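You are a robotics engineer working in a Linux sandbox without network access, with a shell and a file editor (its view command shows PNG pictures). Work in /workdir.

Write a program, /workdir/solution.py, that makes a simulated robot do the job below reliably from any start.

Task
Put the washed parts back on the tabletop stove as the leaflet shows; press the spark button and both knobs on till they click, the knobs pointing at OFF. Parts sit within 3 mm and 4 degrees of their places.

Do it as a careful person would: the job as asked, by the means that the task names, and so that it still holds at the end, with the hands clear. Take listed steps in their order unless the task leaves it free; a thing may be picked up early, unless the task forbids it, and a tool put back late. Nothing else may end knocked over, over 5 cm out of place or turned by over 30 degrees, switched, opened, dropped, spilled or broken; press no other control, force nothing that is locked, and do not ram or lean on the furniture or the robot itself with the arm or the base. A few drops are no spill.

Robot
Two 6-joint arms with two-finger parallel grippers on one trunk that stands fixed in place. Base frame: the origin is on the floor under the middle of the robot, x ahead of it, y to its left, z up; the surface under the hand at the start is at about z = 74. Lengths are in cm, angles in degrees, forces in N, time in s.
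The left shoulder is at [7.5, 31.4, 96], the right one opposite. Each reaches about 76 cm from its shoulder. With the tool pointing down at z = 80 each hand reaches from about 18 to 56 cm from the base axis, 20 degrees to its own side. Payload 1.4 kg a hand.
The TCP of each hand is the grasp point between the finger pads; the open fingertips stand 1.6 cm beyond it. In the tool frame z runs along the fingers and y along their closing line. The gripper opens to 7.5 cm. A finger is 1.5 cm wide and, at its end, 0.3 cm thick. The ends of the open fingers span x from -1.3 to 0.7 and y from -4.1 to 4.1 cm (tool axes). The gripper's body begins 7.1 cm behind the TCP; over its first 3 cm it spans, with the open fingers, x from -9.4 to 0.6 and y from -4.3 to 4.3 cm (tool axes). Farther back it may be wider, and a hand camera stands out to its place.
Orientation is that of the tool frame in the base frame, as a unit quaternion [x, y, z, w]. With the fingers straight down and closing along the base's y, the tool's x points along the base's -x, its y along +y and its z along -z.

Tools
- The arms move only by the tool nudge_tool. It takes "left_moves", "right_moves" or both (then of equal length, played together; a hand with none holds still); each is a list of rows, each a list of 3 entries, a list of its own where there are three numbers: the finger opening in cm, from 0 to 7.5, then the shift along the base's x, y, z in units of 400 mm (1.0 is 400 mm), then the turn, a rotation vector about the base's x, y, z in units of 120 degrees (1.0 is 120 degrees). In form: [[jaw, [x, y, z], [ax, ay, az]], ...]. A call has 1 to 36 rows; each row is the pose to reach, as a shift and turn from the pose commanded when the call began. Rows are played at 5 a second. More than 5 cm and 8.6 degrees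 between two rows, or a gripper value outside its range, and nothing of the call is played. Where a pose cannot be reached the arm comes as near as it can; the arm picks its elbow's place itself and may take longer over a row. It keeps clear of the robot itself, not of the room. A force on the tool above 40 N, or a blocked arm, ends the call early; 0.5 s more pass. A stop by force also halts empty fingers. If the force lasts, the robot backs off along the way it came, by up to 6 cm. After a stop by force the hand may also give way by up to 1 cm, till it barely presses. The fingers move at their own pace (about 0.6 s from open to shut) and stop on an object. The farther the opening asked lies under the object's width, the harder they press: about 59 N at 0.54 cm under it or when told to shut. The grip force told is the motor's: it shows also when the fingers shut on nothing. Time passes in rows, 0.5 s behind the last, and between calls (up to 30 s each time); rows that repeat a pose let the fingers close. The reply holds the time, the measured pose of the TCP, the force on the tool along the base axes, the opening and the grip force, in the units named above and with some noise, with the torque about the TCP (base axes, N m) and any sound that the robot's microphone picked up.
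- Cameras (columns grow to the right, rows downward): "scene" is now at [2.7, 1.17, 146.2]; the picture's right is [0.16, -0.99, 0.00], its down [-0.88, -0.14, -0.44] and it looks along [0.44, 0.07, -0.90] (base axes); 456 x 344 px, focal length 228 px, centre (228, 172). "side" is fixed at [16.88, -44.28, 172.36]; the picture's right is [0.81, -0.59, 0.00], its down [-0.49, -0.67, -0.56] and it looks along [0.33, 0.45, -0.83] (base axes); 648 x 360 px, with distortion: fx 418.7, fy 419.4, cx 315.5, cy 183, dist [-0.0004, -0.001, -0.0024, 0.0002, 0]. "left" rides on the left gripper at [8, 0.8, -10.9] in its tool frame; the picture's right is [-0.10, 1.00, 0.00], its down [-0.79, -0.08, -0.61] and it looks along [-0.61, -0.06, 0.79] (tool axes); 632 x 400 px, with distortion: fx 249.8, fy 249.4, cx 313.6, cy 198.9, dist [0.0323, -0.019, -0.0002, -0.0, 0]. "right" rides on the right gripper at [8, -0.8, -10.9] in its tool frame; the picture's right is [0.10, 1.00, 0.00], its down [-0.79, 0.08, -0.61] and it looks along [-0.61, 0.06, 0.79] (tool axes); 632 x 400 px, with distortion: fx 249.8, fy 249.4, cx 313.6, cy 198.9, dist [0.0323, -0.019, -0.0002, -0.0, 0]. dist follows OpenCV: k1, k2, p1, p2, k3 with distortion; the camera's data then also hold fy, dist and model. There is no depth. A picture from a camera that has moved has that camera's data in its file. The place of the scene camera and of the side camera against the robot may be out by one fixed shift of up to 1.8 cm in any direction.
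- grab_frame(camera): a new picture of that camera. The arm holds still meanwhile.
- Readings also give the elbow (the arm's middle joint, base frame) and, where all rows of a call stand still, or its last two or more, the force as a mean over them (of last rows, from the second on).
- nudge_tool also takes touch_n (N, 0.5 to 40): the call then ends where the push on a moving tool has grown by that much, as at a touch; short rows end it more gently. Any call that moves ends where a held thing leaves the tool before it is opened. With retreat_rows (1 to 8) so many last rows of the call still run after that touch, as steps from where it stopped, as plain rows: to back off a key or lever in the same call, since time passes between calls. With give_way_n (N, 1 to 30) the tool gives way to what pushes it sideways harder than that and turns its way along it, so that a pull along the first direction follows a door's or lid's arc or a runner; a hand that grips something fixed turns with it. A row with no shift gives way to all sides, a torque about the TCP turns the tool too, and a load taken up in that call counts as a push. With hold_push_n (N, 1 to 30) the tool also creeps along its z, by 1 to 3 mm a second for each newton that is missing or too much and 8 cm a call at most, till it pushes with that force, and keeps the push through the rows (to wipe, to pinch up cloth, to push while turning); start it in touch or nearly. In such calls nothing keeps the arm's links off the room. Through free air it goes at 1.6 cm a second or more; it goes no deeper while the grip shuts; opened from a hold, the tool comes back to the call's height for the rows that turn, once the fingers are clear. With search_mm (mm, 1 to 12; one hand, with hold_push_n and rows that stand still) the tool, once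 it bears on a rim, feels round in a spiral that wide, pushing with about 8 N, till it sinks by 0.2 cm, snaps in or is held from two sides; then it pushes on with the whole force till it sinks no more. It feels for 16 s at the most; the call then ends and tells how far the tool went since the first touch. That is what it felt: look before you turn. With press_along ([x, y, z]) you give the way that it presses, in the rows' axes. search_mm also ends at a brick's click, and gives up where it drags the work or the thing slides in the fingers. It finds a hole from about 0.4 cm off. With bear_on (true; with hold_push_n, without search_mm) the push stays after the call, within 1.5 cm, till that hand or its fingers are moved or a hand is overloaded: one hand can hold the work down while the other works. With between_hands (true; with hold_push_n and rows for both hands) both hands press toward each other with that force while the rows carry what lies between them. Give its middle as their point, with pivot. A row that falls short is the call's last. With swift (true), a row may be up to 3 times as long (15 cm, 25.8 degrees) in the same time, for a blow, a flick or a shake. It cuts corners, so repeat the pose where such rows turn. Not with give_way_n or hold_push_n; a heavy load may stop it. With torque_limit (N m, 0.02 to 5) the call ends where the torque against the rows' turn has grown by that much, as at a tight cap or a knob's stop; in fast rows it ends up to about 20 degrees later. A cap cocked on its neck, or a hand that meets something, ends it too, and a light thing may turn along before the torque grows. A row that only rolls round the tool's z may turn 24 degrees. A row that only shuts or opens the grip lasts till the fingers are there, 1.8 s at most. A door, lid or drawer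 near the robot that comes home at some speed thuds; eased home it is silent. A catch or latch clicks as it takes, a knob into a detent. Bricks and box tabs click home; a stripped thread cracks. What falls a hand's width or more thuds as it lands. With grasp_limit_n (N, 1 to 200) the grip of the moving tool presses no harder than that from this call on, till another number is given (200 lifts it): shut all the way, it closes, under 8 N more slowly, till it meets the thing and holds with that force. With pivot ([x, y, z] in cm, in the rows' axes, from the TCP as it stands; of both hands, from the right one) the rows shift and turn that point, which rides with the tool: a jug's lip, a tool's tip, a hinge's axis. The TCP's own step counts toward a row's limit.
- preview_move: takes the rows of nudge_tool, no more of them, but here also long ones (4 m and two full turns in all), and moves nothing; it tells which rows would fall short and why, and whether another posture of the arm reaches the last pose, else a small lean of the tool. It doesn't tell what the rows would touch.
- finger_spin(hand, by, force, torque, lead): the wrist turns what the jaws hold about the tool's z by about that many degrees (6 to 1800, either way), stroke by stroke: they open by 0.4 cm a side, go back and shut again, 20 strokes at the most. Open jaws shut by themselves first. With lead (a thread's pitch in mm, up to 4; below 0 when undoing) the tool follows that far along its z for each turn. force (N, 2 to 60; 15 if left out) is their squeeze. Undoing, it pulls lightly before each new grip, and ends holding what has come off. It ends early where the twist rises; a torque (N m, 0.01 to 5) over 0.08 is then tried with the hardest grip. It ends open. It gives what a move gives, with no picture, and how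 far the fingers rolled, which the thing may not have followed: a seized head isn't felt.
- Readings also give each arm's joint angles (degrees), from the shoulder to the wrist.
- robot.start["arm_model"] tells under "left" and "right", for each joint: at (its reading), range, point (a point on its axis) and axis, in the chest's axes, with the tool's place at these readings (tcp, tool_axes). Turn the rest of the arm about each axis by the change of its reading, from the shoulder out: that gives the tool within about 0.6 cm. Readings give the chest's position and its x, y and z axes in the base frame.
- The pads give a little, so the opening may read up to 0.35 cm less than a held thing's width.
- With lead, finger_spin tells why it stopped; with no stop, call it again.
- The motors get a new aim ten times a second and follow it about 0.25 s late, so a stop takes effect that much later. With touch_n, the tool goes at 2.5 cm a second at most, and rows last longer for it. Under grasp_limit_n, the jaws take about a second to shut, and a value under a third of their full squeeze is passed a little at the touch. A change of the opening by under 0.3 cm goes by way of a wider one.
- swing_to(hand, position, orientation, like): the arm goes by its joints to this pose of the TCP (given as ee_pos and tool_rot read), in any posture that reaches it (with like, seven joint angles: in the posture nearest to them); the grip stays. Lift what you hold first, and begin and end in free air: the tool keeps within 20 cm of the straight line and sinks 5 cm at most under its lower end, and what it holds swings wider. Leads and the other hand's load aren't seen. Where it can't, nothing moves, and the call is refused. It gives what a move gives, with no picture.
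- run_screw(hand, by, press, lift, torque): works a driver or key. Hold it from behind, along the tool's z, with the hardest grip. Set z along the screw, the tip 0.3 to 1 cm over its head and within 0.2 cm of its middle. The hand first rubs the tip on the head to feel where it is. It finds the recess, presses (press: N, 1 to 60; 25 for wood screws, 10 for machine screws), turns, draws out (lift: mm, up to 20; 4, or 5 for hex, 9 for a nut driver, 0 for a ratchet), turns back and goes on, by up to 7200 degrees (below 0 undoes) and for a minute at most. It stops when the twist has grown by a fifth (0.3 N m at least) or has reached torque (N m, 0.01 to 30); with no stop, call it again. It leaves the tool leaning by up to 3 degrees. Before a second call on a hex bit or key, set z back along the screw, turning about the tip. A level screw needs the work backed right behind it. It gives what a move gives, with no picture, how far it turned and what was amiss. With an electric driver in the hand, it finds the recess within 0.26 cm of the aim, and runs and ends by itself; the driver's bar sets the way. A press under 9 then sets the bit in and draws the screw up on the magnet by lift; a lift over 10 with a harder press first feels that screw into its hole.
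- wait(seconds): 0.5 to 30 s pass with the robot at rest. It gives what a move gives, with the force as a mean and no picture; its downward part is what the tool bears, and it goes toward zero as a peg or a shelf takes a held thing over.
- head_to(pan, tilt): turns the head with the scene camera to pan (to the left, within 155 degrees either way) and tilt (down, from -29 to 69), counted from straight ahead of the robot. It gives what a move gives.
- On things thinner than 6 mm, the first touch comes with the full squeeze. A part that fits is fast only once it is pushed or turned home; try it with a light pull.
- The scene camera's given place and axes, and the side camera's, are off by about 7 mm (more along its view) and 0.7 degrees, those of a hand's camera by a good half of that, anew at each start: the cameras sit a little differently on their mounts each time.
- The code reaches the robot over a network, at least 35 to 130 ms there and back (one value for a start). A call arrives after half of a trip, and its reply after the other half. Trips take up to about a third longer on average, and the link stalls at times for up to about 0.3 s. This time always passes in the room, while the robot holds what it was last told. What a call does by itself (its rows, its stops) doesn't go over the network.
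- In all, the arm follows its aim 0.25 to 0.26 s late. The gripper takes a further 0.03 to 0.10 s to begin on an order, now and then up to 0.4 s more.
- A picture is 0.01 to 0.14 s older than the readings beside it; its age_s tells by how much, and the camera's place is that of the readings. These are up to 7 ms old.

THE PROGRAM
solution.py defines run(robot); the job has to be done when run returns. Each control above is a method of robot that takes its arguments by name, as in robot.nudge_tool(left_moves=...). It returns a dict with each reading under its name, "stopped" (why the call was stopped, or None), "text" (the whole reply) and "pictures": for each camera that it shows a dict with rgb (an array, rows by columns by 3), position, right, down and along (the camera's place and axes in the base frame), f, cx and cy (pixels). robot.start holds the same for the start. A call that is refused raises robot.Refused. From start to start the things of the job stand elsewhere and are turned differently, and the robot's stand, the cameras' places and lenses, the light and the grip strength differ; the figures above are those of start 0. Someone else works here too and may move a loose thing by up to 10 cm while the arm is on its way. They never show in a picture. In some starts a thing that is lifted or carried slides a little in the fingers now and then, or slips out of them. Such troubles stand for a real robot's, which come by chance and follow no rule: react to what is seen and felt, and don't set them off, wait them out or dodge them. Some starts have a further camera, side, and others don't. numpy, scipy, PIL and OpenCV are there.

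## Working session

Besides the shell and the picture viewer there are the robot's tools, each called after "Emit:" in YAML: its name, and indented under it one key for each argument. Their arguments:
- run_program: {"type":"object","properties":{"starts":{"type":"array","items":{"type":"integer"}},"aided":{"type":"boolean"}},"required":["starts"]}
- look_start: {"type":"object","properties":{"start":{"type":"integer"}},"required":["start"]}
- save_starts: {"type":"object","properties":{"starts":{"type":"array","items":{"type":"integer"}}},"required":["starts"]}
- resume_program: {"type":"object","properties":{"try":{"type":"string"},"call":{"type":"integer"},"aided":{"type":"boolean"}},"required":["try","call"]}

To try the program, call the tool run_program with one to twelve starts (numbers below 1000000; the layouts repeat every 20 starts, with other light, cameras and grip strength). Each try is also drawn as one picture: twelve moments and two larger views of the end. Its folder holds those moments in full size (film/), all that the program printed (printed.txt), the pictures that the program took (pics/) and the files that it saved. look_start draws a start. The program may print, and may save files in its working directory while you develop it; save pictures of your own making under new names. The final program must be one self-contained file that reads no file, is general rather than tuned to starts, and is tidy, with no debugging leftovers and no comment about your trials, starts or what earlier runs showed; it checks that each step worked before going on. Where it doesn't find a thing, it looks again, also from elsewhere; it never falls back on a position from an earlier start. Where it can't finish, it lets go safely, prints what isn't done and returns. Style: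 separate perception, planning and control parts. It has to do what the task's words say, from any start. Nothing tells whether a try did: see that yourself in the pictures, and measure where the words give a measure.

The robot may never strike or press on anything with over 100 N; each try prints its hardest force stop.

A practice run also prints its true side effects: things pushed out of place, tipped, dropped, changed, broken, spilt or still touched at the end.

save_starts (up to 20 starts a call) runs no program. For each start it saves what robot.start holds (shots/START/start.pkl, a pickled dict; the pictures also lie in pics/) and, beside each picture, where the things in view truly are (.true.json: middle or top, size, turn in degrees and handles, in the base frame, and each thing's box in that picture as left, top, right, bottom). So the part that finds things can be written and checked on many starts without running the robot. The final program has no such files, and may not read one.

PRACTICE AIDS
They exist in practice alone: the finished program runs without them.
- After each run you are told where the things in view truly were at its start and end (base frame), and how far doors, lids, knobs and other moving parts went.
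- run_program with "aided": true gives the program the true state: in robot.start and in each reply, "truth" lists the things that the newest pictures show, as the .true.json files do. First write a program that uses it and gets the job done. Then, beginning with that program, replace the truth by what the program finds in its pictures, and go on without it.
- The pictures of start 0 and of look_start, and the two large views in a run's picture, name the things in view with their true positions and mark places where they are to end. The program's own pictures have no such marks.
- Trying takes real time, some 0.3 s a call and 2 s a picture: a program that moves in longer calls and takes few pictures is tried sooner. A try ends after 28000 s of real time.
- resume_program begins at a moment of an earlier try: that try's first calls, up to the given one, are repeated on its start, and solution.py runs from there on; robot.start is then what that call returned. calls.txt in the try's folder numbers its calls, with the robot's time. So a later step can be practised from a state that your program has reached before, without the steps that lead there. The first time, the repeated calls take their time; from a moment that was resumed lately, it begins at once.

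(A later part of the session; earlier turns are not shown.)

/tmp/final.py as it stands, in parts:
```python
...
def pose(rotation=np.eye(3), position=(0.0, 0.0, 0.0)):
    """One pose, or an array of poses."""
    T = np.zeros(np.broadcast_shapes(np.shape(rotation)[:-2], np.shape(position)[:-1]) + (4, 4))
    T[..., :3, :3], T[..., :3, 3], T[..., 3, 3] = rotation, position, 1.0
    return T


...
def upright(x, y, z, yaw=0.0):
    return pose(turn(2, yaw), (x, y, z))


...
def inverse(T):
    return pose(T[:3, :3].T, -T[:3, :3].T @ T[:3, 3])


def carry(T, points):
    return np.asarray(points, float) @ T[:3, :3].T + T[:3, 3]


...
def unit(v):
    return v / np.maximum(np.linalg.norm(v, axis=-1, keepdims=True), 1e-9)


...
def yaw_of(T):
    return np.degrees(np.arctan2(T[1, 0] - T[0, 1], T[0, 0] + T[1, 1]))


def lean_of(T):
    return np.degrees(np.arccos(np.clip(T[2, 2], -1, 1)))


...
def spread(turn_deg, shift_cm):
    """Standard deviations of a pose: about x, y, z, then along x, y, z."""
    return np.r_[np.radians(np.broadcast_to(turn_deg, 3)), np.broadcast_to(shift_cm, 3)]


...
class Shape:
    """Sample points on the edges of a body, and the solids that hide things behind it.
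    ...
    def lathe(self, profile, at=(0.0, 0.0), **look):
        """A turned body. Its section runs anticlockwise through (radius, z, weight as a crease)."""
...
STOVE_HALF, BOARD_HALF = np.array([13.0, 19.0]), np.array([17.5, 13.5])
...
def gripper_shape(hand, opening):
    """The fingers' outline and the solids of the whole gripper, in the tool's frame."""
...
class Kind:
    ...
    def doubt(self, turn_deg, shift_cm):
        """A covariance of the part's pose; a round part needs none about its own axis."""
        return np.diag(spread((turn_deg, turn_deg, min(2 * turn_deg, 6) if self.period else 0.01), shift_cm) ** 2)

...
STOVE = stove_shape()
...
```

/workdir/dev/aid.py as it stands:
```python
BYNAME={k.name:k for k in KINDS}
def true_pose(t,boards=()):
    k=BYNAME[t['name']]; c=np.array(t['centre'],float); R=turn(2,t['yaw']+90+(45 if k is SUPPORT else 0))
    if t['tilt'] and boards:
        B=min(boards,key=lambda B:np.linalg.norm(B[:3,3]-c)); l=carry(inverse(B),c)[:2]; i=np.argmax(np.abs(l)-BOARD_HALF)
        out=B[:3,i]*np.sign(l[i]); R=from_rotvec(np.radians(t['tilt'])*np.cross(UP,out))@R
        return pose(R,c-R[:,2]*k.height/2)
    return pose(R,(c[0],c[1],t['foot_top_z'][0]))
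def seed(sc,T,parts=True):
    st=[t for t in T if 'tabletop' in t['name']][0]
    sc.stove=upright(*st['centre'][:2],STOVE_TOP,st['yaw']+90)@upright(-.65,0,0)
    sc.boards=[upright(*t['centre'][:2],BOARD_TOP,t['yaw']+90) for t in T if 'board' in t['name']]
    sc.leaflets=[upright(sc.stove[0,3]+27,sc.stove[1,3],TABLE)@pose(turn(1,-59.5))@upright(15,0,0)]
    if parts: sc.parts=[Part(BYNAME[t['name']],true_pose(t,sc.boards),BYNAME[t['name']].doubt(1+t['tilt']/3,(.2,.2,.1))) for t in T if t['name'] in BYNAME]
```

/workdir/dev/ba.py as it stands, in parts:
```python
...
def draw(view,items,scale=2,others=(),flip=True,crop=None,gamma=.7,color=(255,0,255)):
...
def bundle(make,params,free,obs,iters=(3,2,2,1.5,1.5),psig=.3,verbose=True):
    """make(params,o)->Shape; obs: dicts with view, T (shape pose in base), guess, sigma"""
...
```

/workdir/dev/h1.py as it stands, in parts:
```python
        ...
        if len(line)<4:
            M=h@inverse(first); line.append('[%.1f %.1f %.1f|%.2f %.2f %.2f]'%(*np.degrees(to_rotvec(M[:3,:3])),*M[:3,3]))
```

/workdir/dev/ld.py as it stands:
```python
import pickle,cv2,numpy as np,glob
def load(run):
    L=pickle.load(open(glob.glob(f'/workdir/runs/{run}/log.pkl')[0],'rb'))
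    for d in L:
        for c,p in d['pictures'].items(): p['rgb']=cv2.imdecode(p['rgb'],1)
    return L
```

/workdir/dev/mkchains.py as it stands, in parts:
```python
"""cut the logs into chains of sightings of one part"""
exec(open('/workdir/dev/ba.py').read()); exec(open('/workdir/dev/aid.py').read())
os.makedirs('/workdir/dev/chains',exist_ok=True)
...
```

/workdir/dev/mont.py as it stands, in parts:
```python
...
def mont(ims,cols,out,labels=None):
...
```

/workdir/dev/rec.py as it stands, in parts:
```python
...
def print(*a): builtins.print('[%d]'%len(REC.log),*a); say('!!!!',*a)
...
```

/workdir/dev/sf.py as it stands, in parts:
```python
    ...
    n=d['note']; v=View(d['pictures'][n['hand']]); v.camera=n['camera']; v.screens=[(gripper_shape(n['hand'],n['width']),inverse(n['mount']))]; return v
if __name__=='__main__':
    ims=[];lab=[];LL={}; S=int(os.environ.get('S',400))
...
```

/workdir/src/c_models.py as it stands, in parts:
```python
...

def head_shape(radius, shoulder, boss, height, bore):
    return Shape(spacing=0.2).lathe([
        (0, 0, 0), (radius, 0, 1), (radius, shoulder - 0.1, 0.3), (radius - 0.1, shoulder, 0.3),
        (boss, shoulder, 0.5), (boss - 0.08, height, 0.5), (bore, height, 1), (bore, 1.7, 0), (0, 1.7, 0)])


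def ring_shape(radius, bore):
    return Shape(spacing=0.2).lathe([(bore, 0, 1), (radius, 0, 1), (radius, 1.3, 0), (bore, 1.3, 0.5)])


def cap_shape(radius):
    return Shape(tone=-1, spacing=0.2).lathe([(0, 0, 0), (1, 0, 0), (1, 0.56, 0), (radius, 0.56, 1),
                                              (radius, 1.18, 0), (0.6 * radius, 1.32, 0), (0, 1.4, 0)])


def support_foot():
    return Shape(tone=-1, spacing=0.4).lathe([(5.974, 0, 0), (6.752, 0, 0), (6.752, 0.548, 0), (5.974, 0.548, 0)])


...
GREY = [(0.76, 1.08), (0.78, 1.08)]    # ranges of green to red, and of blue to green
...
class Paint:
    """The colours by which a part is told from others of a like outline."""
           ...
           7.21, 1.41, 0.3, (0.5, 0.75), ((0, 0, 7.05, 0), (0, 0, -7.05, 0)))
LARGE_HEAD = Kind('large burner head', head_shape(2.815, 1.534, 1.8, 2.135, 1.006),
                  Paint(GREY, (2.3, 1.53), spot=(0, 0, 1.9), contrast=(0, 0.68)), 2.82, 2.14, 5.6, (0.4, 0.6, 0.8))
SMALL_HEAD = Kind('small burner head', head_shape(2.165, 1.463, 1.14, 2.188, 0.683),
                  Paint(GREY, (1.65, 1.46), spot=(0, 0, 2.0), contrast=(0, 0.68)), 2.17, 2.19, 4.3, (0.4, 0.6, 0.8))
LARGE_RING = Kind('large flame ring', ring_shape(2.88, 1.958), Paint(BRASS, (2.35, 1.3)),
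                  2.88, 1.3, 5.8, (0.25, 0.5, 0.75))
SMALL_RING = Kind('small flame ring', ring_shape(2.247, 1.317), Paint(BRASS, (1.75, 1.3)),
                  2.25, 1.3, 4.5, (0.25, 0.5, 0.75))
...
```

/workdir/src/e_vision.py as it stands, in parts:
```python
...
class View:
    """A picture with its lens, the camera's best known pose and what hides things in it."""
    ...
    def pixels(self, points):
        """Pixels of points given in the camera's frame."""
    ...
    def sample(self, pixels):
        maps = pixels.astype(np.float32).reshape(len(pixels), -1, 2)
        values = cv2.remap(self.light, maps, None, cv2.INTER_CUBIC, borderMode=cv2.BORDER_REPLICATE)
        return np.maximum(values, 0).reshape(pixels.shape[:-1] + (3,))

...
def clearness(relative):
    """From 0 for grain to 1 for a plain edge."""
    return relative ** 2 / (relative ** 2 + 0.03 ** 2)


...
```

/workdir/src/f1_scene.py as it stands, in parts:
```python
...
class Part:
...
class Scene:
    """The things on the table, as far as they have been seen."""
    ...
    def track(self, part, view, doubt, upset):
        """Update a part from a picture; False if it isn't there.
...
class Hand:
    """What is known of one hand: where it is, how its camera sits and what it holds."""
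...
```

```bash
cd /workdir && cat > dev/rp.py <<'E'
"""replay chains; env V = file with variants to exec; args: kind filter"""
exec(open('/workdir/dev/ba.py').read()); exec(open('/workdir/dev/aid.py').read())
from multiprocessing import Pool
cv2.setNumThreads(1)
def view_of(s):
    n=s['note']; p=dict(s['pic']); p['rgb']=cv2.imdecode(p['rgb'],1)
    v=View(p); v.camera=n['camera']; v.screens=[(gripper_shape(n['hand'],n['width']),inverse(n['mount']))]; return v
class FH:
    looseness=Hand.looseness
def step(sc,part,v,s,i,prev):
    """the program's policy; i counts the sightings of this stage"""
    k=part.kind
    if s['stage']=='rest': return sc.track(part,v,k.doubt(1.5,(.5,.5,.2)) if i==0 else k.doubt(.3,.1 if i==1 else .07),k.doubt(3,(.8,.8,.1)))
    if s['stage']=='held':
        h=FH(); h.tool=s['note']['tool']; h.hold=inverse(h.tool)@part.pose
        return sc.track(part,v,h.looseness(*((2.5,(.08,.25,.08)) if i==0 else (.7,.05) if i==1 else (.4,.035))),h.looseness(7,.6))
    return sc.track(part,v,k.doubt(.7,.1),k.doubt(6,.6))
if os.environ.get('V'):
    for f in os.environ['V'].split(','): exec(open(f).read())
_sp=search_pose; FITS=[]
def search_pose(*a,**k):
    FITS.append(_sp(*a,**k)); return FITS[-1]
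def replay(ch):
    K=BYNAME[ch[0]['kind']]; part=Part(K,ch[0]['prior'],ch[0]['cov']); out=[]; prev=None; i=0
    for s in ch:
        n=s['note']; sc=Scene(); sc.stove=n['stove']
        th=[(a,T,p) for a,T,p in n['things']]; me=min((t for t in th if t[0]==K.name),key=lambda t:np.linalg.norm(t[1][:3,3]-s['prior'][:3,3]))
        sc.parts=[Part(BYNAME[a],T,None,place=p or None) for a,T,p in th if T is not me[1]]+[part]; sc.boards=n['boards']
        i=i+1 if prev and prev['stage']==s['stage'] else 0
        if s['stage']=='held':
            spin=upright(0,0,0,yaw_of(inverse(prev['result'])@s['prior'])) if i==0 else np.eye(4)
            if i==0 and K.period: spin=upright(0,0,0,round(yaw_of(spin)/K.period)*K.period)
            new=s['prior']@inverse(prev['result']@spin)@part.pose@spin
            A=np.kron(np.eye(2),new[:3,:3]@(part.pose@spin)[:3,:3].T); part.pose,part.covariance=new,A@part.covariance@A.T
        elif s['stage']=='free' and i==0: part.pose,part.covariance=s['prior'],s['cov']
        v=view_of(s); FITS.clear(); before=part.pose; ok=step(sc,part,v,s,i,prev); t=s['truth']; prev=s
        l=carry(inverse(n['stove']),part.pose[:3,3]); side=1 if l[1]>0 else -1
        over=(np.abs(l[:2])<STOVE_HALF).all() and side in s['off']
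        c=carry(part.pose,[0,0,K.height/2]); e=c[:2]+s['off'].get(side,0)-t['centre'][:2] if t else np.zeros(2)
        fw=unit((part.pose[:3,3]-v.camera[:3,3])[:2])
        out.append(dict(run=s['run'],k=s['k'],kind=K.name,stage=s['stage'],i=i,ok=ok,sup=FITS[0].support,over=over,tilt=180-lean_of(n['tool']),
            e=np.array([e@fw,e@[-fw[1],fw[0]],c[2]-t['centre'][2] if t else 0]),lean=lean_of(part.pose),tlean=t['tilt'] if t else 0,jump=np.linalg.norm(part.pose[:3,3]-before[:3,3]),pose=part.pose))
    return out
def work(f):
    flt=sys.argv[1].split(',') if len(sys.argv)>1 else ['']
    return [replay(ch) for ch in pickle.load(open(f,'rb')) if any(x in ch[0]['kind'] for x in flt)]
if __name__=='__main__':
    with Pool(2) as P: R=[c for r in P.map(work,sorted(glob.glob('/workdir/dev/chains/%s*.pkl'%os.environ.get('RUNS',''))),1) for c in r]
    pickle.dump(R,open('/workdir/dev/rp.out','wb')); A=[s for c in R for s in c]
    rms=lambda x:np.sqrt(np.mean(np.square(x),0)) if len(x) else np.nan
    for kind in sorted({s['kind'] for s in A}):
        for lab,sel in (('<22',lambda s:s['tilt']<22),('>22',lambda s:s['tilt']>=22)):
            B=[s for s in A if s['kind']==kind and sel(s)]
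            if not B: continue
            r=[s for s in B if s['stage']=='rest']; r2=[s for s in r if s['i']>0]; h=[s for s in B if s['stage']=='held' and s['over'] and s['i']<4]; f=[s for s in B if s['stage']=='free' and s['over']]
            def E(x): return 'n%2d e%s l%.1f sup %.2f/%.2f'%(len(x),np.round(rms([s['e'] for s in x]),2),rms([s['lean']-s['tlean'] for s in x]),np.mean([s['sup'] for s in x]),min(s['sup'] for s in x)) if x else '-'
            print('%-11s'%kind.replace('burner ','').replace('flame ','')[:11],lab,'rest l%.1f jump %.2f sup %.2f/%.2f'%(rms([s['lean']-s['tlean'] for s in r]),rms([s['jump'] for s in r2]),np.mean([s['sup'] for s in r] or [0]),min([s['sup'] for s in r] or [0])),'| held',E(h),'| free',E(f),'| lost',sum(not s['ok'] for s in B))
    if os.environ.get('LIST'):
        for c in R:
            bad=[s for s in c if not s['ok'] or abs(s['lean']-s['tlean'])>2.2 or (s['over'] and np.abs(s['e']).max()>.27) or (s['stage']=='rest' and s['i'] and s['jump']>.3)]
            if bad: print(c[0]['run'],c[0]['kind'],'t%.0f'%c[0]['tilt'],' '.join('%d%s(%.2f l%.1f/%d %s)'%(s['k'],s['stage'][0],s['sup'],s['lean'],s['tlean'],'%.2f %.2f %.2f'%tuple(s['e']) if s['over'] else 'j%.2f'%s['jump'])+('' if s['ok'] else 'LOST') for s in bad[:4]))
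E
time LIST=1 OMP_NUM_THREADS=1 python dev/rp.py
```

```text
drip pan    <22 rest l0.6 jump 0.09 sup 0.89/0.78 | held n57 e[0.05 0.06 0.04] l0.3 sup 0.86/0.72 | free n19 e[0.06 0.05 0.02] l0.2 sup 0.77/0.64 | lost 0
large cap   <22 rest l0.8 jump 0.07 sup 0.88/0.69 | held n28 e[0.1  0.05 0.05] l1.5 sup 0.83/0.62 | free n 9 e[0.08 0.03 0.04] l0.5 sup 0.97/0.95 | lost 0
large head  <22 rest l0.5 jump 0.14 sup 0.83/0.29 | held n24 e[0.07 0.05 0.04] l0.5 sup 0.84/0.72 | free n 8 e[0.06 0.04 0.09] l0.4 sup 0.83/0.77 | lost 1
large head  >22 rest l0.1 jump 0.06 sup 0.83/0.79 | held n 6 e[0.11 0.05 0.04] l0.5 sup 0.85/0.78 | free n 2 e[0.07 0.04 0.04] l0.2 sup 0.80/0.78 | lost 0
large ring  <22 rest l0.5 jump 0.04 sup 0.91/0.86 | held n24 e[0.08 0.06 0.07] l0.4 sup 0.92/0.80 | free n 9 e[0.08 0.05 0.05] l0.6 sup 0.91/0.84 | lost 0
large ring  >22 rest l0.5 jump 0.10 sup 0.94/0.91 | held n10 e[0.1  0.03 0.07] l0.4 sup 0.95/0.90 | free n 4 e[0.08 0.04 0.07] l0.3 sup 0.92/0.91 | lost 0
pan support <22 rest l0.2 jump 0.07 sup 0.94/0.88 | held n45 e[2.86 0.36 0.67] l30.7 sup 0.88/0.24 | free n14 e[0.07 0.05 0.02] l0.2 sup 0.92/0.88 | lost 3
pan support >22 rest l0.2 jump 0.07 sup 0.97/0.96 | held n 3 e[0.04 0.03 0.04] l0.3 sup 0.95/0.93 | free n 3 e[0.07 0.02 0.05] l0.1 sup 0.93/0.92 | lost 0
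small cap   <22 rest l0.4 jump 0.06 sup 0.94/0.81 | held n16 e[0.21 0.05 0.11] l3.1 sup 0.86/0.71 | free n 5 e[0.07 0.05 0.04] l0.4 sup 0.96/0.94 | lost 0
small cap   >22 rest l5.8 jump 0.34 sup 0.74/0.46 | held n 9 e[0.25 0.12 0.09] l2.0 sup 0.87/0.73 | free n 3 e[0.06 0.02 0.03] l0.4 sup 0.94/0.86 | lost 2
small head  <22 rest l2.4 jump 0.07 sup 0.84/0.73 | held n16 e[0.16 0.05 0.09] l2.6 sup 0.80/0.70 | free n 5 e[0.05 0.06 0.04] l2.0 sup 0.83/0.73 | lost 0
small head  >22 rest l2.6 jump 0.09 sup 0.74/0.65 | held n15 e[0.23 0.03 0.06] l1.7 sup 0.73/0.68 | free n 5 e[0.19 0.05 0.1 ] l1.5 sup 0.68/0.61 | lost 0
small ring  <22 rest l0.4 jump 0.34 sup 0.92/0.44 | held n19 e[0.26 0.07 0.32] l0.8 sup 0.94/0.87 | free n 6 e[0.06 0.06 0.09] l0.5 sup 0.91/0.88 | lost 0
small ring  >22 rest l0.5 jump 0.08 sup 0.95/0.90 | held n 9 e[0.16 0.06 0.13] l0.4 sup 0.96/0.91 | free n 3 e[0.1  0.07 0.15] l0.6 sup 0.92/0.88 | lost 0
spark butto <22 rest l0.4 jump 0.07 sup 0.96/0.79 | held n21 e[0.08 0.09 0.09] l0.7 sup 0.98/0.94 | free n 9 e[0.05 0.07 0.04] l0.4 sup 0.77/0.00 | lost 2
spark butto >22 rest lnan jump nan sup 0.00/0.00 | held - | free n 1 e[0.03 0.09 0.08] l0.4 sup 0.00/0.00 | lost 1
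stove knob  <22 rest l0.6 jump 0.11 sup 0.84/0.61 | held n46 e[0.05 0.07 0.05] l0.6 sup 0.86/0.75 | free n16 e[0.06 0.06 0.04] l0.6 sup 0.90/0.83 | lost 0
010_start21 small burner head t20 107r(0.88 l2.2/0 j0.17) 109r(0.82 l2.5/0 j0.05) 111r(0.78 l2.7/0 j0.05) 115h(0.81 l2.7/0 j0.10)
010_start34 small burner head t28 101r(0.72 l7.8/11 j0.32) 103r(0.70 l8.0/11 j0.11) 105r(0.68 l8.4/11 j0.08)
010_start34 small burner head t27 119h(0.71 l2.5/2 0.28 0.01 -0.06) 123h(0.70 l2.3/2 0.32 0.02 -0.12) 125h(0.71 l2.7/3 0.28 0.01 -0.11) 127h(0.73 l2.9/3 0.27 0.01 -0.09)
010_start34 small burner head t18 166r(0.83 l2.4/0 0.08 0.08 -0.05) 168r(0.77 l2.7/0 0.12 0.07 -0.07) 170r(0.73 l2.9/0 0.15 0.08 -0.06) 173h(0.77 l2.7/0 0.21 0.09 -0.08)
011_start22 small burner head t37 95r(0.78 l2.7/0 j0.16) 97r(0.75 l2.5/0 j0.05) 115f(0.69 l1.0/0 -0.27 0.09 0.10)
011_start22 small flame ring t25 148h(0.99 l2.1/2 -0.01 -0.11 -0.27)
011_start22 small burner cap t10 194h(0.72 l6.8/0 -0.54 0.07 0.18) 196h(0.77 l0.4/6 -0.56 0.16 0.28) 202h(0.79 l0.4/7 -0.61 0.17 0.35) 204h(0.78 l0.6/6 -0.62 0.16 0.36)
011_start23 small burner head t46 101r(0.74 l2.5/0 j0.05) 103r(0.72 l2.5/0 j0.13) 105r(0.74 l2.4/0 j0.11)
011_start23 small burner cap t30 189r(0.72 l7.4/0 j0.59)
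011_start23 small burner cap t36 192r(0.81 l6.1/0 j0.28) 194r(0.79 l6.4/0 j0.13) 196r(0.60 l9.7/0 j0.42)
011_start23 small burner cap t35 199r(0.97 l2.3/0 j1.08)
011_start23 stove knob t5 336h(0.72 l6.3/1 j0.91) 338h(0.84 l0.3/6 j0.02)
011_start23 spark button t20 420f(0.00 l0.1/0 0.10 0.00 -0.03)LOST
011_start24 small burner head t11 97r(0.86 l2.5/0 j0.13) 99r(0.87 l2.8/0 j0.02) 105h(0.81 l2.9/0 j0.20) 107h(0.82 l0.3/3 0.14 0.06 -0.03)
011_start24 small burner cap t5 201h(0.73 l6.4/0 0.13 0.05 -0.14) 203h(0.92 l2.0/6 -0.02 0.06 -0.10) 205h(0.86 l0.7/4 0.05 0.01 -0.01) 210h(0.95 l0.8/3 0.03 0.02 -0.02)
011_start24 spark button t0 338f(0.00 l0.4/0 0.04 -0.04 -0.01)LOST
011_start25 small burner head t30 99r(0.80 l3.0/0 j0.37) 101r(0.80 l3.3/0 j0.18) 103r(0.73 l3.2/0 j0.09) 108h(0.77 l0.9/4 0.33 0.05 -0.09)
011_start25 large burner cap t11 184r(0.72 l2.6/0 j0.10) 186r(0.73 l3.0/0 j0.12)
011_start25 small burner cap t25 210r(0.68 l6.0/0 j0.40)
011_start25 spark button t10 364f(0.00 l0.4/0 -0.03 0.09 -0.08)LOST
011_start26 large burner head t1 86r(0.50 l0.9/0 j0.00)LOST
011_start26 large burner head t3 93r(0.81 l1.0/0 j0.40)
011_start26 small burner head t21 114r(0.78 l2.5/0 j0.08) 116r(0.79 l2.6/0 j0.06) 123h(0.77 l2.7/0 j0.15) 127h(0.79 l0.2/3 0.16 -0.03 -0.14)
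011_start26 small flame ring t11 190r(0.95 l0.6/0 j0.30) 192r(0.44 l0.4/0 j1.21)
011_start26 small flame ring t10 219h(0.98 l4.3/4 0.30 0.23 -0.20)
011_start26 small flame ring t10 243h(0.97 l1.4/1 0.08 -0.00 -0.30) 247h(0.94 l0.2/3 -0.92 0.07 -1.26)
011_start26 large burner cap t1 278h(0.62 l6.2/0 0.01 -0.02 -0.07)
011_start26 small burner cap t45 291r(0.53 l1.6/0 j0.00)LOST
011_start26 small burner cap t45 296r(0.82 l5.7/0 j0.83) 298r(0.62 l6.3/0 j0.27) 300r(0.48 l10.7/0 j0.49)
011_start26 small burner cap t41 303r(0.84 l7.9/0 j0.67) 305r(0.75 l8.1/0 j0.11) 307r(0.54 l8.1/0 j0.00)LOST
011_start26 small burner cap t45 312r(0.80 l5.2/0 j0.91) 314r(0.59 l8.5/0 j0.32) 316r(0.46 l9.9/0 j1.04)
011_start26 small burner cap t40 319r(0.84 l7.1/0 j1.64) 321r(0.71 l7.1/0 j0.07) 323r(0.60 l7.4/0 j0.11) 329h(0.70 l4.3/0 j0.35)
011_start27 small burner head t10 100r(0.84 l2.6/0 j0.07) 105h(0.84 l3.4/0 j0.11) 107h(0.82 l0.4/3 -0.01 -0.05 -0.11) 109h(0.81 l0.3/3 0.07 -0.11 -0.13)
011_start27 pan support t1 244h(0.28 l3.5/115 10.58 -1.36 2.97)LOST 246h(0.24 l2.3/117 10.78 -1.41 2.81)LOST 248h(0.31 l0.1/130 11.77 -1.37 1.77)LOST
011_start27 stove knob t4 386r(0.77 l1.6/0 j0.57) 396h(0.67 l6.0/1 j0.89) 398h(0.81 l1.3/4 j0.01)
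011_start36 small burner head t31 112r(0.72 l2.6/0 j0.14) 114r(0.67 l2.8/0 j0.09) 116r(0.73 l2.7/0 j0.08) 119h(0.71 l2.7/0 j0.23)
011_start41 small burner head t21 98r(0.87 l2.3/0 j0.08) 100r(0.84 l2.5/0 j0.09) 102r(0.79 l2.6/0 j0.03) 105h(0.82 l2.6/0 j0.08)
011_start41 large burner cap t0 243h(0.77 l4.1/0 -0.07 -0.07 -0.12)
011_start41 small burner cap t15 260h(0.71 l3.9/0 -0.00 0.06 -0.08) 262h(0.81 l0.5/3 -0.09 0.01 -0.08)
real	7m54.770s
user	13m49.817s
sys	0m32.784s
```

```bash
cd /workdir && cat > dev/cv.py <<'E'
"""crops from the chains: kind run:k ..."""
exec(open('/workdir/dev/rp.py').read().split("if __name__")[0])
def find(a):
    r,k=a.split(':'); f=glob.glob(f'/workdir/dev/chains/*start{r}.pkl')[0]
    if f not in CACHE: CACHE[f]=pickle.load(open(f,'rb'))
    return [s for c in CACHE[f] for s in c if s['k']==int(k)][0]
CACHE={}
if __name__=='__main__':
    S=int(os.environ.get('S',420)); ims=[]
    for a in sys.argv[1:]:
        s=find(a); v=view_of(s); K=BYNAME[s['kind']]; T=s['result']; dist=carry(inverse(v.camera),T[:3,3])[2]; r=K.radius*1.35*250/dist
        ims.append(cv2.resize(draw(v,[] if os.environ.get('BARE') else [(K.shape,T)],S/2/r,crop=(carry(T,[0,0,K.height/2]),r),gamma=float(os.environ.get('G',.85))),(S,S)))
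    mont(ims,min(len(ims),1300//S),'v/a.png',sys.argv[1:])
E
BARE=1 python dev/cv.py 24:99 24:105 27:100 27:105 22:99 23:105 23:103 25:103 36:116; sed -n 30,70p dev/ba.py
```

```text
            s,ds=cache[key]
            v=o['view'];T=o['T'];Tc=inverse(v.camera)@T
            oth=[(a,inverse(v.camera)@b) for a,b in o.get('others',())]
            e=v.edges_of(s,Tc,oth)
            if len(e.points)<10: continue
            px,n,ext=v.trace(e,Tc); off,cl=v.match(px,n,e.tone,reach)
            P=e.points; w=e.weight*np.minimum(ext/8,1)*cl
            dP=[]
            for d in ds:
                if len(d.edges)!=len(s.edges): dP.append(0*P);continue
                d0=d.solids; d.solids=[]; f=d.facing(inverse(Tc)[:3,3]); d.solids=d0
                full=np.full((len(d.edges),3),np.nan); full[f.index]=f.points
                x=np.nan_to_num((full[e.index]-P)/1e-4); x[np.abs(x).max(1)>30]=0; dP.append(x)
            for j,m in enumerate(s.marks):
                fm=v.find_mark(Tc,m,oth+[(s,Tc)][:0])
                if fm is None: continue
                q=np.array([[*m[:2],0]]*2); P=np.r_[P,q]; n=np.r_[n,np.eye(2)]; off=np.r_[off,fm-v.pixels(carry(Tc,q[0]))]; w=np.r_[w,3,3]
                dP=[np.r_[x,(np.array([[*d.marks[j][:2],0]]*2)-q)/1e-4] for x,d in zip(dP,ds)]
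            W=carry(T,P); px=v.project(W)
            sl=np.stack([((v.project(W+.01*a)-px)*n).sum(1)/.01 for a in np.eye(3)],1)
            J=np.c_[np.cross(W-T[:3,3],sl),sl]; G=np.stack([(x@T[:3,:3].T*sl).sum(1) for x in dP],1)
            w0=w.copy(); w=w/(1+(off/max(.6,.35*reach))**2)**2/.25
            pr=np.diag(o['sigma']**-2.); gk=o.get('group',id(o))
            if gk not in grp: grp[gk]=[pr.copy(),-pr@displacement(T,o['guess']),0]
            grp[gk][0]+=J.T@(J*w[:,None]); grp[gk][1]+=J.T@(w*off); grp[gk][2]=grp[gk][2]+J.T@(G*w[:,None])
            H+=G.T@(G*w[:,None]); g+=G.T@(w*off)
            tot.append(off[cl.size and w0>.1]); o['med']=np.median(np.abs(off[w0>.05])) if (w0>.05).any() else 9
        for A,a,B in grp.values(): Ai=np.linalg.inv(A); H-=B.T@Ai@B; g-=B.T@Ai@a
        d=np.linalg.solve(H,g)
        for k,x in zip(free,d): params[k]+=x
        for o in obs:
            b=grp.get(o.get('group',id(o)))
            if b: o['T']=displaced(o['T'],np.linalg.solve(b[0],b[1]-b[2]@d))
        if verbose: print('reach',reach,'median',np.median(np.abs(np.concatenate(tot))).round(3))
    sd=np.sqrt(np.diag(np.linalg.inv(H)))
    print(', '.join(f'{k}={params[k]:.3f}' for k in free)); print(' sd',sd)
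    return params
```

View /workdir/v/a.png

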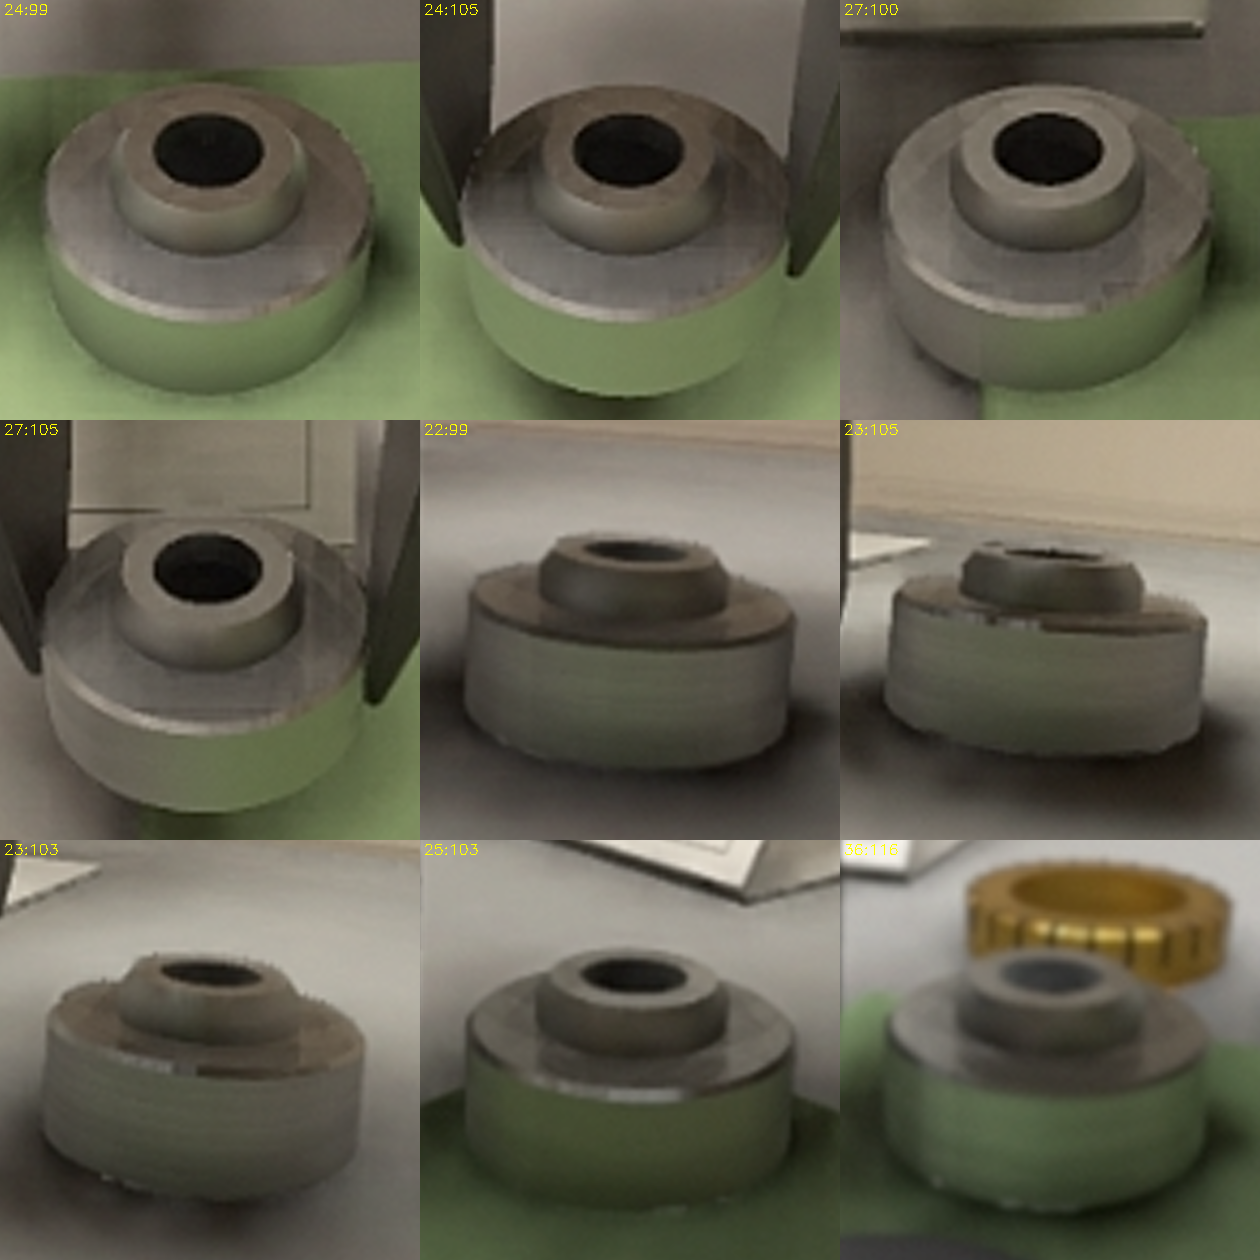

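```bash
cd /workdir && cat > dev/bb.py <<'E'
exec(open('/workdir/dev/cv.py').read().rsplit("if __name__",1)[0])
def obs_for(name,stages=('rest','free','held')):
    O=[]
    for f in sorted(glob.glob('/workdir/dev/chains/*.pkl')):
        for c in pickle.load(open(f,'rb')):
            if c[0]['kind']!=name: continue
            flat=c[0]['truth'] and c[0]['truth']['tilt']==0
            for i,s in enumerate(c):
                t=s['truth']
                if not t or t['tilt']>0 or s['stage'] not in stages or max(s['sup'])<.65: continue
                if s['stage']=='held' and i>4: continue
                K=BYNAME[name]; c0=carry(s['result'],[0,0,K.height/2]); T=pose(np.eye(3),c0-[0,0,K.height/2]); n=s['note']
                oth=[(STOVE,n['stove'])]
                O.append(dict(view=view_of(s),T=T,guess=T,sigma=spread((.3,.3,.01),.5),others=oth,s=s))
    return O
def head(p,o=None):
    r,sh,ch,b,bs,bt,h,bore=(p[k] for k in 'r sh ch b bs bt h bore'.split())
    return Shape(spacing=0.2).lathe([(0,0,0),(r,0,1),(r,sh-ch,.3),(r-ch,sh,.3),(b,sh,.5),(b,bs,0),(bt,h,.5),(bore,h,1),(bore,1.7,0),(0,1.7,0)])
def ring(p,o=None):
    return Shape(spacing=0.2).lathe([(p['bore'],0,1),(p['r'],0,1),(p['r'],p['h'],0),(p['bore'],p['h'],.5)])
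def cap(p,o=None):
    r=p['r']
    return Shape(tone=-1,spacing=0.2).lathe([(0,0,0),(p['b0'],0,0),(p['b'],.56,0),(r,.56,1),(r,p['e'],0),(.6*r,p['m'],0),(0,1.4,0)])
def show(make,P,O,idx,S=320):
    ims=[]
    for i in idx:
        o=O[i]; v=o['view']; T=o['T']; dist=carry(inverse(v.camera),T[:3,3])[2]; r=P['r']*1.35*250/dist
        ims.append(cv2.resize(draw(v,[(make(P),T)],S/2/r,crop=(carry(T,[0,0,1]),r),gamma=.85),(S,S)))
    mont(ims,4,'v/a.png',['%s:%d'%(O[i]['s']['run'][-2:],O[i]['s']['k']) for i in idx])
if __name__=='__main__':
    w=sys.argv[1]
    name,make,P={'sh':('small burner head',head,dict(r=2.165,sh=1.5,ch=.1,b=1.25,bs=1.85,bt=1.05,h=2.15,bore=.683)),
      'lh':('large burner head',head,dict(r=2.815,sh=1.53,ch=.1,b=1.9,bs=1.85,bt=1.7,h=2.14,bore=1.0)),
      'sr':('small flame ring',ring,dict(r=2.247,bore=1.317,h=1.3)),'lr':('large flame ring',ring,dict(r=2.88,bore=1.958,h=1.3)),
      'sc':('small burner cap',cap,dict(r=2.25,b0=1.1,b=1.25,e=1.18,m=1.32)),'lc':('large burner cap',cap,dict(r=2.911,b0=1.7,b=1.9,e=1.18,m=1.32))}[w]
    O=obs_for(name,('held','free') if w[1]=='c' else ('rest','free','held')); print(name,len(O))
    P=bundle(make,P,[k for k in P if k!='r'],O,iters=(3,2,2,1.5,1.5,1.5))
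    tl=np.array([180-lean_of(o['s']['note']['tool']) for o in O]); idx=np.argsort(tl)[np.linspace(0,len(O)-1,12).astype(int)]
    show(make,P,O,idx); os.rename('v/a.png',f'v/{w}.png')
E
export OMP_NUM_THREADS=1; (python dev/bb.py sh; python dev/bb.py sr; python dev/bb.py sc) > v/1.txt 2>&1 & (sleep 7; python dev/bb.py lh; python dev/bb.py lr; python dev/bb.py lc) > v/2.txt 2>&1; wait; grep -v '^reach [23]' v/1.txt v/2.txt -h
```

```text
small burner head 46
reach 1.5 median 0.122
reach 1.5 median 0.119
reach 1.5 median 0.118
sh=1.518, ch=0.100, b=1.268, bs=1.812, bt=1.076, h=2.120, bore=0.705
 sd [0.004 0.002 0.003 0.018 0.003 0.005 0.002]
small flame ring 52
reach 1.5 median 0.189
reach 1.5 median 0.188
reach 1.5 median 0.187
bore=1.324, h=1.292
 sd [0.002 0.006]
small burner cap 22
reach 1.5 median 0.083
reach 1.5 median 0.081
reach 1.5 median 0.081
b0=1.150, b=1.250, e=1.180, m=1.320
 sd [0.046 0.3   0.015 0.3  ]
large burner head 51
reach 1.5 median 0.106
reach 1.5 median 0.104
reach 1.5 median 0.104
sh=1.527, ch=0.095, b=1.924, bs=1.772, bt=1.733, h=2.132, bore=1.009
 sd [0.005 0.002 0.002 0.018 0.002 0.005 0.002]
large flame ring 68
reach 1.5 median 0.184
reach 1.5 median 0.183
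reach 1.5 median 0.182
bore=1.965, h=1.271
 sd [0.002 0.004]
large burner cap 27
reach 1.5 median 0.087
reach 1.5 median 0.086
reach 1.5 median 0.087
b0=1.700, b=1.900, e=1.196, m=1.320
 sd [0.3   0.3   0.016 0.3  ]
```

View /workdir/v/sh.png

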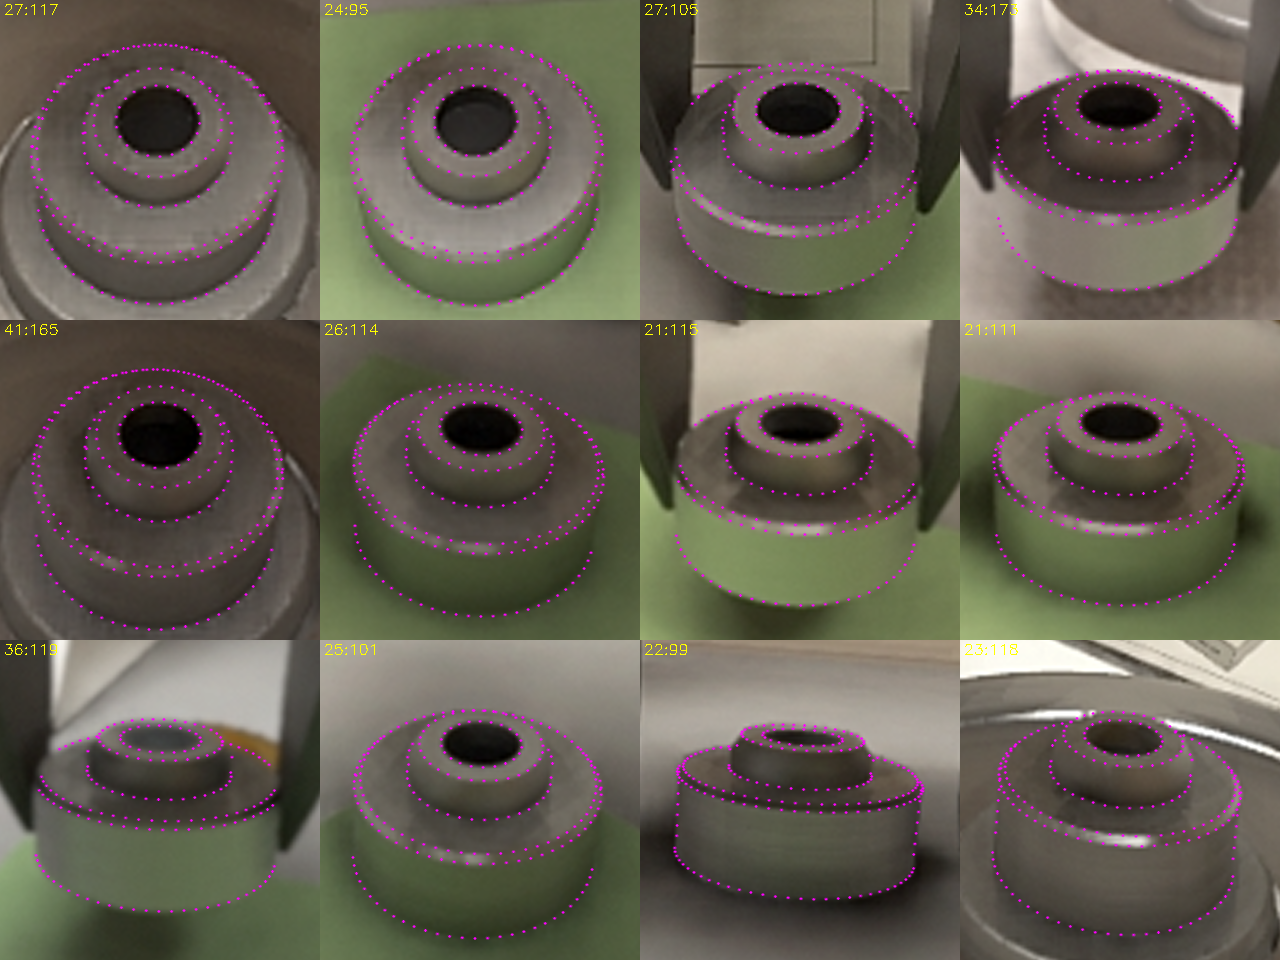

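```bash
cd /workdir && G=.55 BARE=1 S=320 python dev/cv.py 26:329 26:331 26:300 26:291 22:194 24:201 26:278 41:243 41:260 23:207 23:211 25:186
```

```text
(no output)
```

View /workdir/v/a.png

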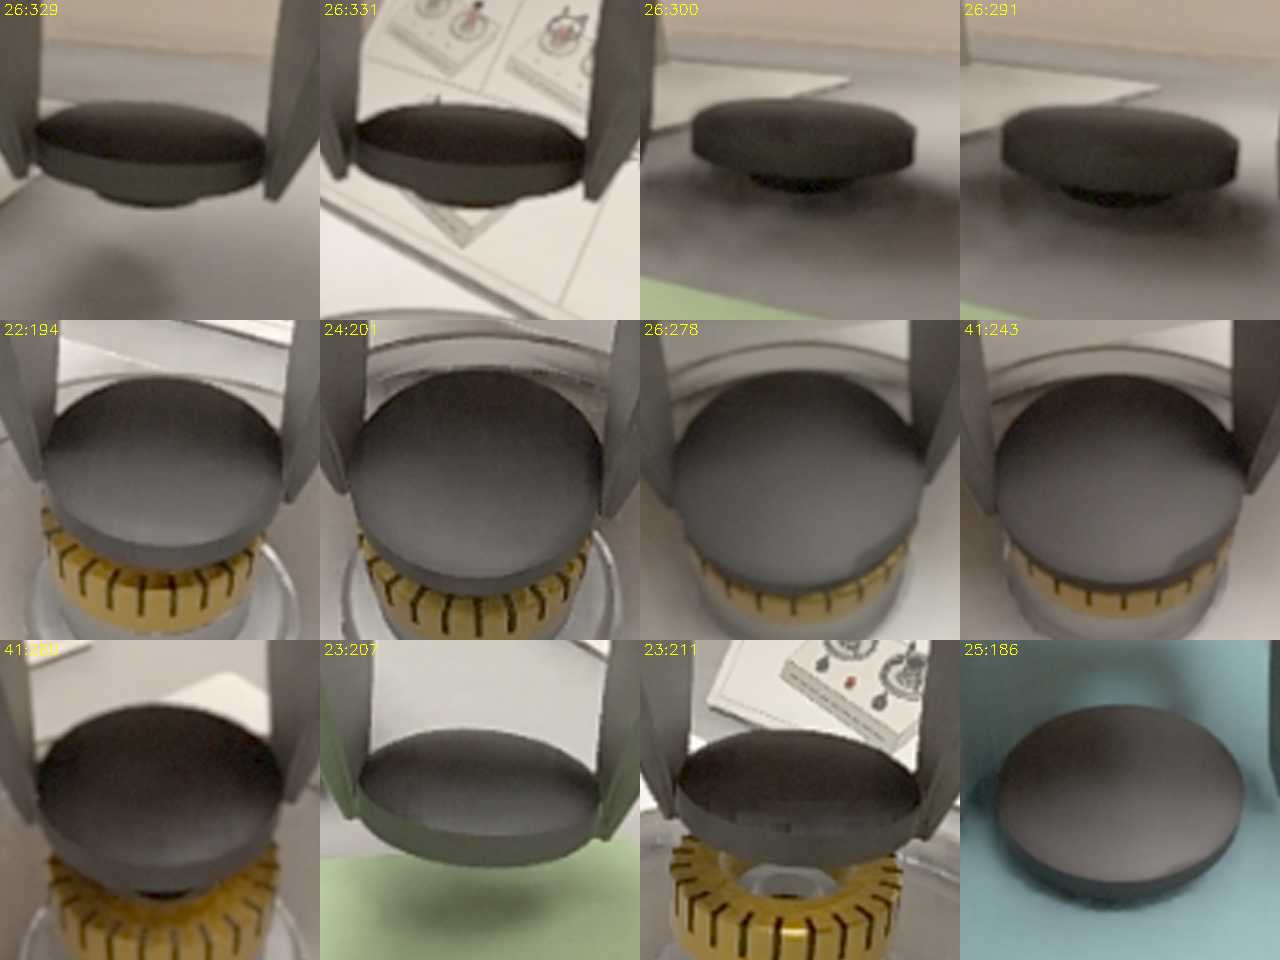

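```bash
cd /workdir && git init -q 2>/dev/null; git add src dev/*.py dev/*.sh >/dev/null; git -c user.name=a -c user.email=a@b commit -qm "after 011" ; python - <<'E'
import re
p='src/c_models.py'; s=open(p).read()
a=s.index('def head_shape'); b=s.index('def ring_shape')
s=s[:a]+'''def head_shape(radius, boss, bore):
    return Shape(spacing=0.2).lathe([
        (0, 0, 0), (radius, 0, 1), (radius, 1.425, 0.3), (radius - 0.1, 1.523, 0.3), (boss, 1.523, 0.5),
        (boss, 1.79, 0), (boss - 0.19, 2.126, 0.5), (bore, 2.126, 1), (bore, 1.7, 0), (0, 1.7, 0)])


'''+s[b:]
s=s.replace('head_shape(2.815, 1.534, 1.8, 2.135, 1.006)','head_shape(2.815, 1.924, 1.009)').replace('head_shape(2.165, 1.463, 1.14, 2.188, 0.683)','head_shape(2.165, 1.268, 0.705)')
s=s.replace("Paint(GREY, (2.3, 1.53), spot=(0, 0, 1.9), contrast=(0, 0.68)), 2.82, 2.14,","Paint(GREY, (2.3, 1.52), spot=(0, 0, 1.9), contrast=(0, 0.68)), 2.82, 2.13,")
s=s.replace("Paint(GREY, (1.65, 1.46), spot=(0, 0, 2.0), contrast=(0, 0.68)), 2.17, 2.19,","Paint(GREY, (1.65, 1.52), spot=(0, 0, 2.0), contrast=(0, 0.68)), 2.17, 2.13,")
s=s.replace('(radius, 1.3, 0), (bore, 1.3, 0.5)','(radius, 1.28, 0), (bore, 1.28, 0.5)').replace('ring_shape(2.88, 1.958)','ring_shape(2.88, 1.965)').replace('ring_shape(2.247, 1.317)','ring_shape(2.247, 1.324)')
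a=s.index('def cap_shape'); b=s.index('def support_foot')
s=s[:a]+'''def cap_shape(radius):
    return Shape(tone=-1, spacing=0.2).lathe([
        (0, 0, 0), (radius - 1.1, 0, 0), (radius - 1.0, 0.56, 0), (radius, 0.56, 1), (radius, 1.19, 0),
        (0.6 * radius, 1.32, 0), (0, 1.4, 0)])


'''+s[b:]
open(p,'w').write(s)
E
mkdir -p dev/var; cat > dev/var/m.py <<'E'
def contrast(self, pixels, normal, tone, offsets):
    step = offsets[1] - offsets[0]
    half = max(1, round(0.7 / step))
    wide = np.r_[offsets[0] + step * np.arange(-half, 0), offsets, offsets[-1] + step * np.arange(1, half + 1)]
    line = pixels[:, None] + wide[:, None] * normal[:, None]
    aside = 1.2 * (normal[:, ::-1] * [1, -1])[:, None]
    colour = (self.sample(line) + self.sample(line + aside) + self.sample(line - aside)) / 3
    change = (colour[:, 2 * half:] - colour[:, :-2 * half]) / (2 * half * step)
    grey = change.mean(2)
    strength = np.sqrt(np.where(grey * tone[:, None] > 0, 0.25 * grey, grey) ** 2 + 2 * ((change - grey[..., None]) ** 2).sum(2))
    return strength, strength / (2.2 * (colour[:, half:-half].mean(2) + 3.5))
def match(self, pixels, normal, tone, reach):
    step = 0.5 if reach < 5 else 1.0
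    n = round(3 / step)
    offsets = np.arange(-reach - 3, reach + 3 + step / 2, step)
    strength, relative = self.contrast(pixels, normal, tone, offsets)
    far_before, before, here, after, far_after = (strength[:, n + i:len(offsets) - n + i] for i in (-n, -1, 0, 1, n))
    offsets = offsets[n:-n]
    sharpness = np.clip((P0 - np.minimum(far_before, far_after) / (here + 1e-6)) / P1, 0, 1)
    clarity = np.where((here >= before) & (here > after), sharpness * clearness(relative[:, n:-n]), 0)
    merit = clarity * here ** 0.3 * np.exp(-0.7 * (offsets / reach) ** 2)
    at = np.arange(len(pixels)), merit.argmax(1)
    bend = np.minimum(before[at] - 2 * here[at] + after[at], -1e-6)
    fine = np.clip(0.5 * (before[at] - after[at]) / bend, -0.5, 0.5)
    return offsets[at[1]] + step * fine, clarity[at]
P0,P1=float(os.environ.get('P0',.7)),float(os.environ.get('P1',.3))
View.contrast,View.match=contrast,match
E
time LIST=1 V=dev/var/m.py OMP_NUM_THREADS=1 python dev/rp.py cap,head
```

```text
large cap   <22 rest l0.8 jump 0.07 sup 0.87/0.69 | held n28 e[0.1  0.05 0.05] l1.2 sup 0.85/0.62 | free n 9 e[0.08 0.03 0.04] l0.5 sup 0.97/0.95 | lost 0
large head  <22 rest l0.5 jump 0.14 sup 0.83/0.21 | held n24 e[0.06 0.05 0.03] l0.4 sup 0.84/0.73 | free n 8 e[0.07 0.04 0.11] l0.3 sup 0.81/0.73 | lost 1
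large head  >22 rest l0.2 jump 0.06 sup 0.84/0.80 | held n 6 e[0.09 0.05 0.03] l0.4 sup 0.85/0.78 | free n 2 e[0.07 0.04 0.04] l0.2 sup 0.79/0.79 | lost 0
small cap   <22 rest l0.4 jump 0.06 sup 0.94/0.81 | held n16 e[0.07 0.04 0.04] l0.4 sup 0.88/0.70 | free n 5 e[0.07 0.05 0.03] l0.4 sup 0.96/0.94 | lost 0
small cap   >22 rest l2.2 jump 0.19 sup 0.72/0.40 | held n 9 e[0.09 0.03 0.07] l1.1 sup 0.89/0.77 | free n 3 e[0.07 0.02 0.04] l0.3 sup 0.95/0.88 | lost 3
small head  <22 rest l0.2 jump 0.08 sup 0.85/0.71 | held n16 e[0.09 0.06 0.06] l0.4 sup 0.85/0.74 | free n 5 e[0.06 0.05 0.06] l0.3 sup 0.84/0.78 | lost 0
small head  >22 rest l0.5 jump 0.10 sup 0.81/0.69 | held n15 e[0.12 0.04 0.04] l0.4 sup 0.86/0.81 | free n 5 e[0.11 0.05 0.05] l0.2 sup 0.69/0.55 | lost 1
011_start23 small burner cap t36 192r(0.74 l4.7/0 j0.45)
011_start23 small burner cap t35 199r(0.97 l2.4/0 j1.08)
011_start25 large burner cap t11 184r(0.71 l2.6/0 j0.10) 186r(0.71 l3.0/0 j0.12)
011_start26 large burner head t1 86r(0.43 l0.9/0 j0.00)LOST
011_start26 large burner head t3 93r(0.85 l1.0/0 j0.40)
011_start26 large burner cap t1 278h(0.62 l6.0/0 0.01 -0.01 -0.08)
011_start26 small burner cap t45 291r(0.56 l1.5/0 j0.00)LOST
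011_start26 small burner cap t41 307r(0.57 l1.4/0 j0.00)LOST
011_start26 small burner cap t45 314r(0.58 l8.1/0 j0.56) 316r(0.40 l2.7/0 j0.49)
011_start26 small burner cap t40 323r(0.55 l1.2/0 j0.00)LOST 345h(0.86 l2.8/5 0.01 -0.04 0.07)
011_start36 small burner head t31 130f(0.55 l0.0/0 0.00 0.00 -0.03)LOSTbash: git: command not found
bash: git: command not found

real	3m47.750s
user	6m24.839s
sys	0m15.697s
```

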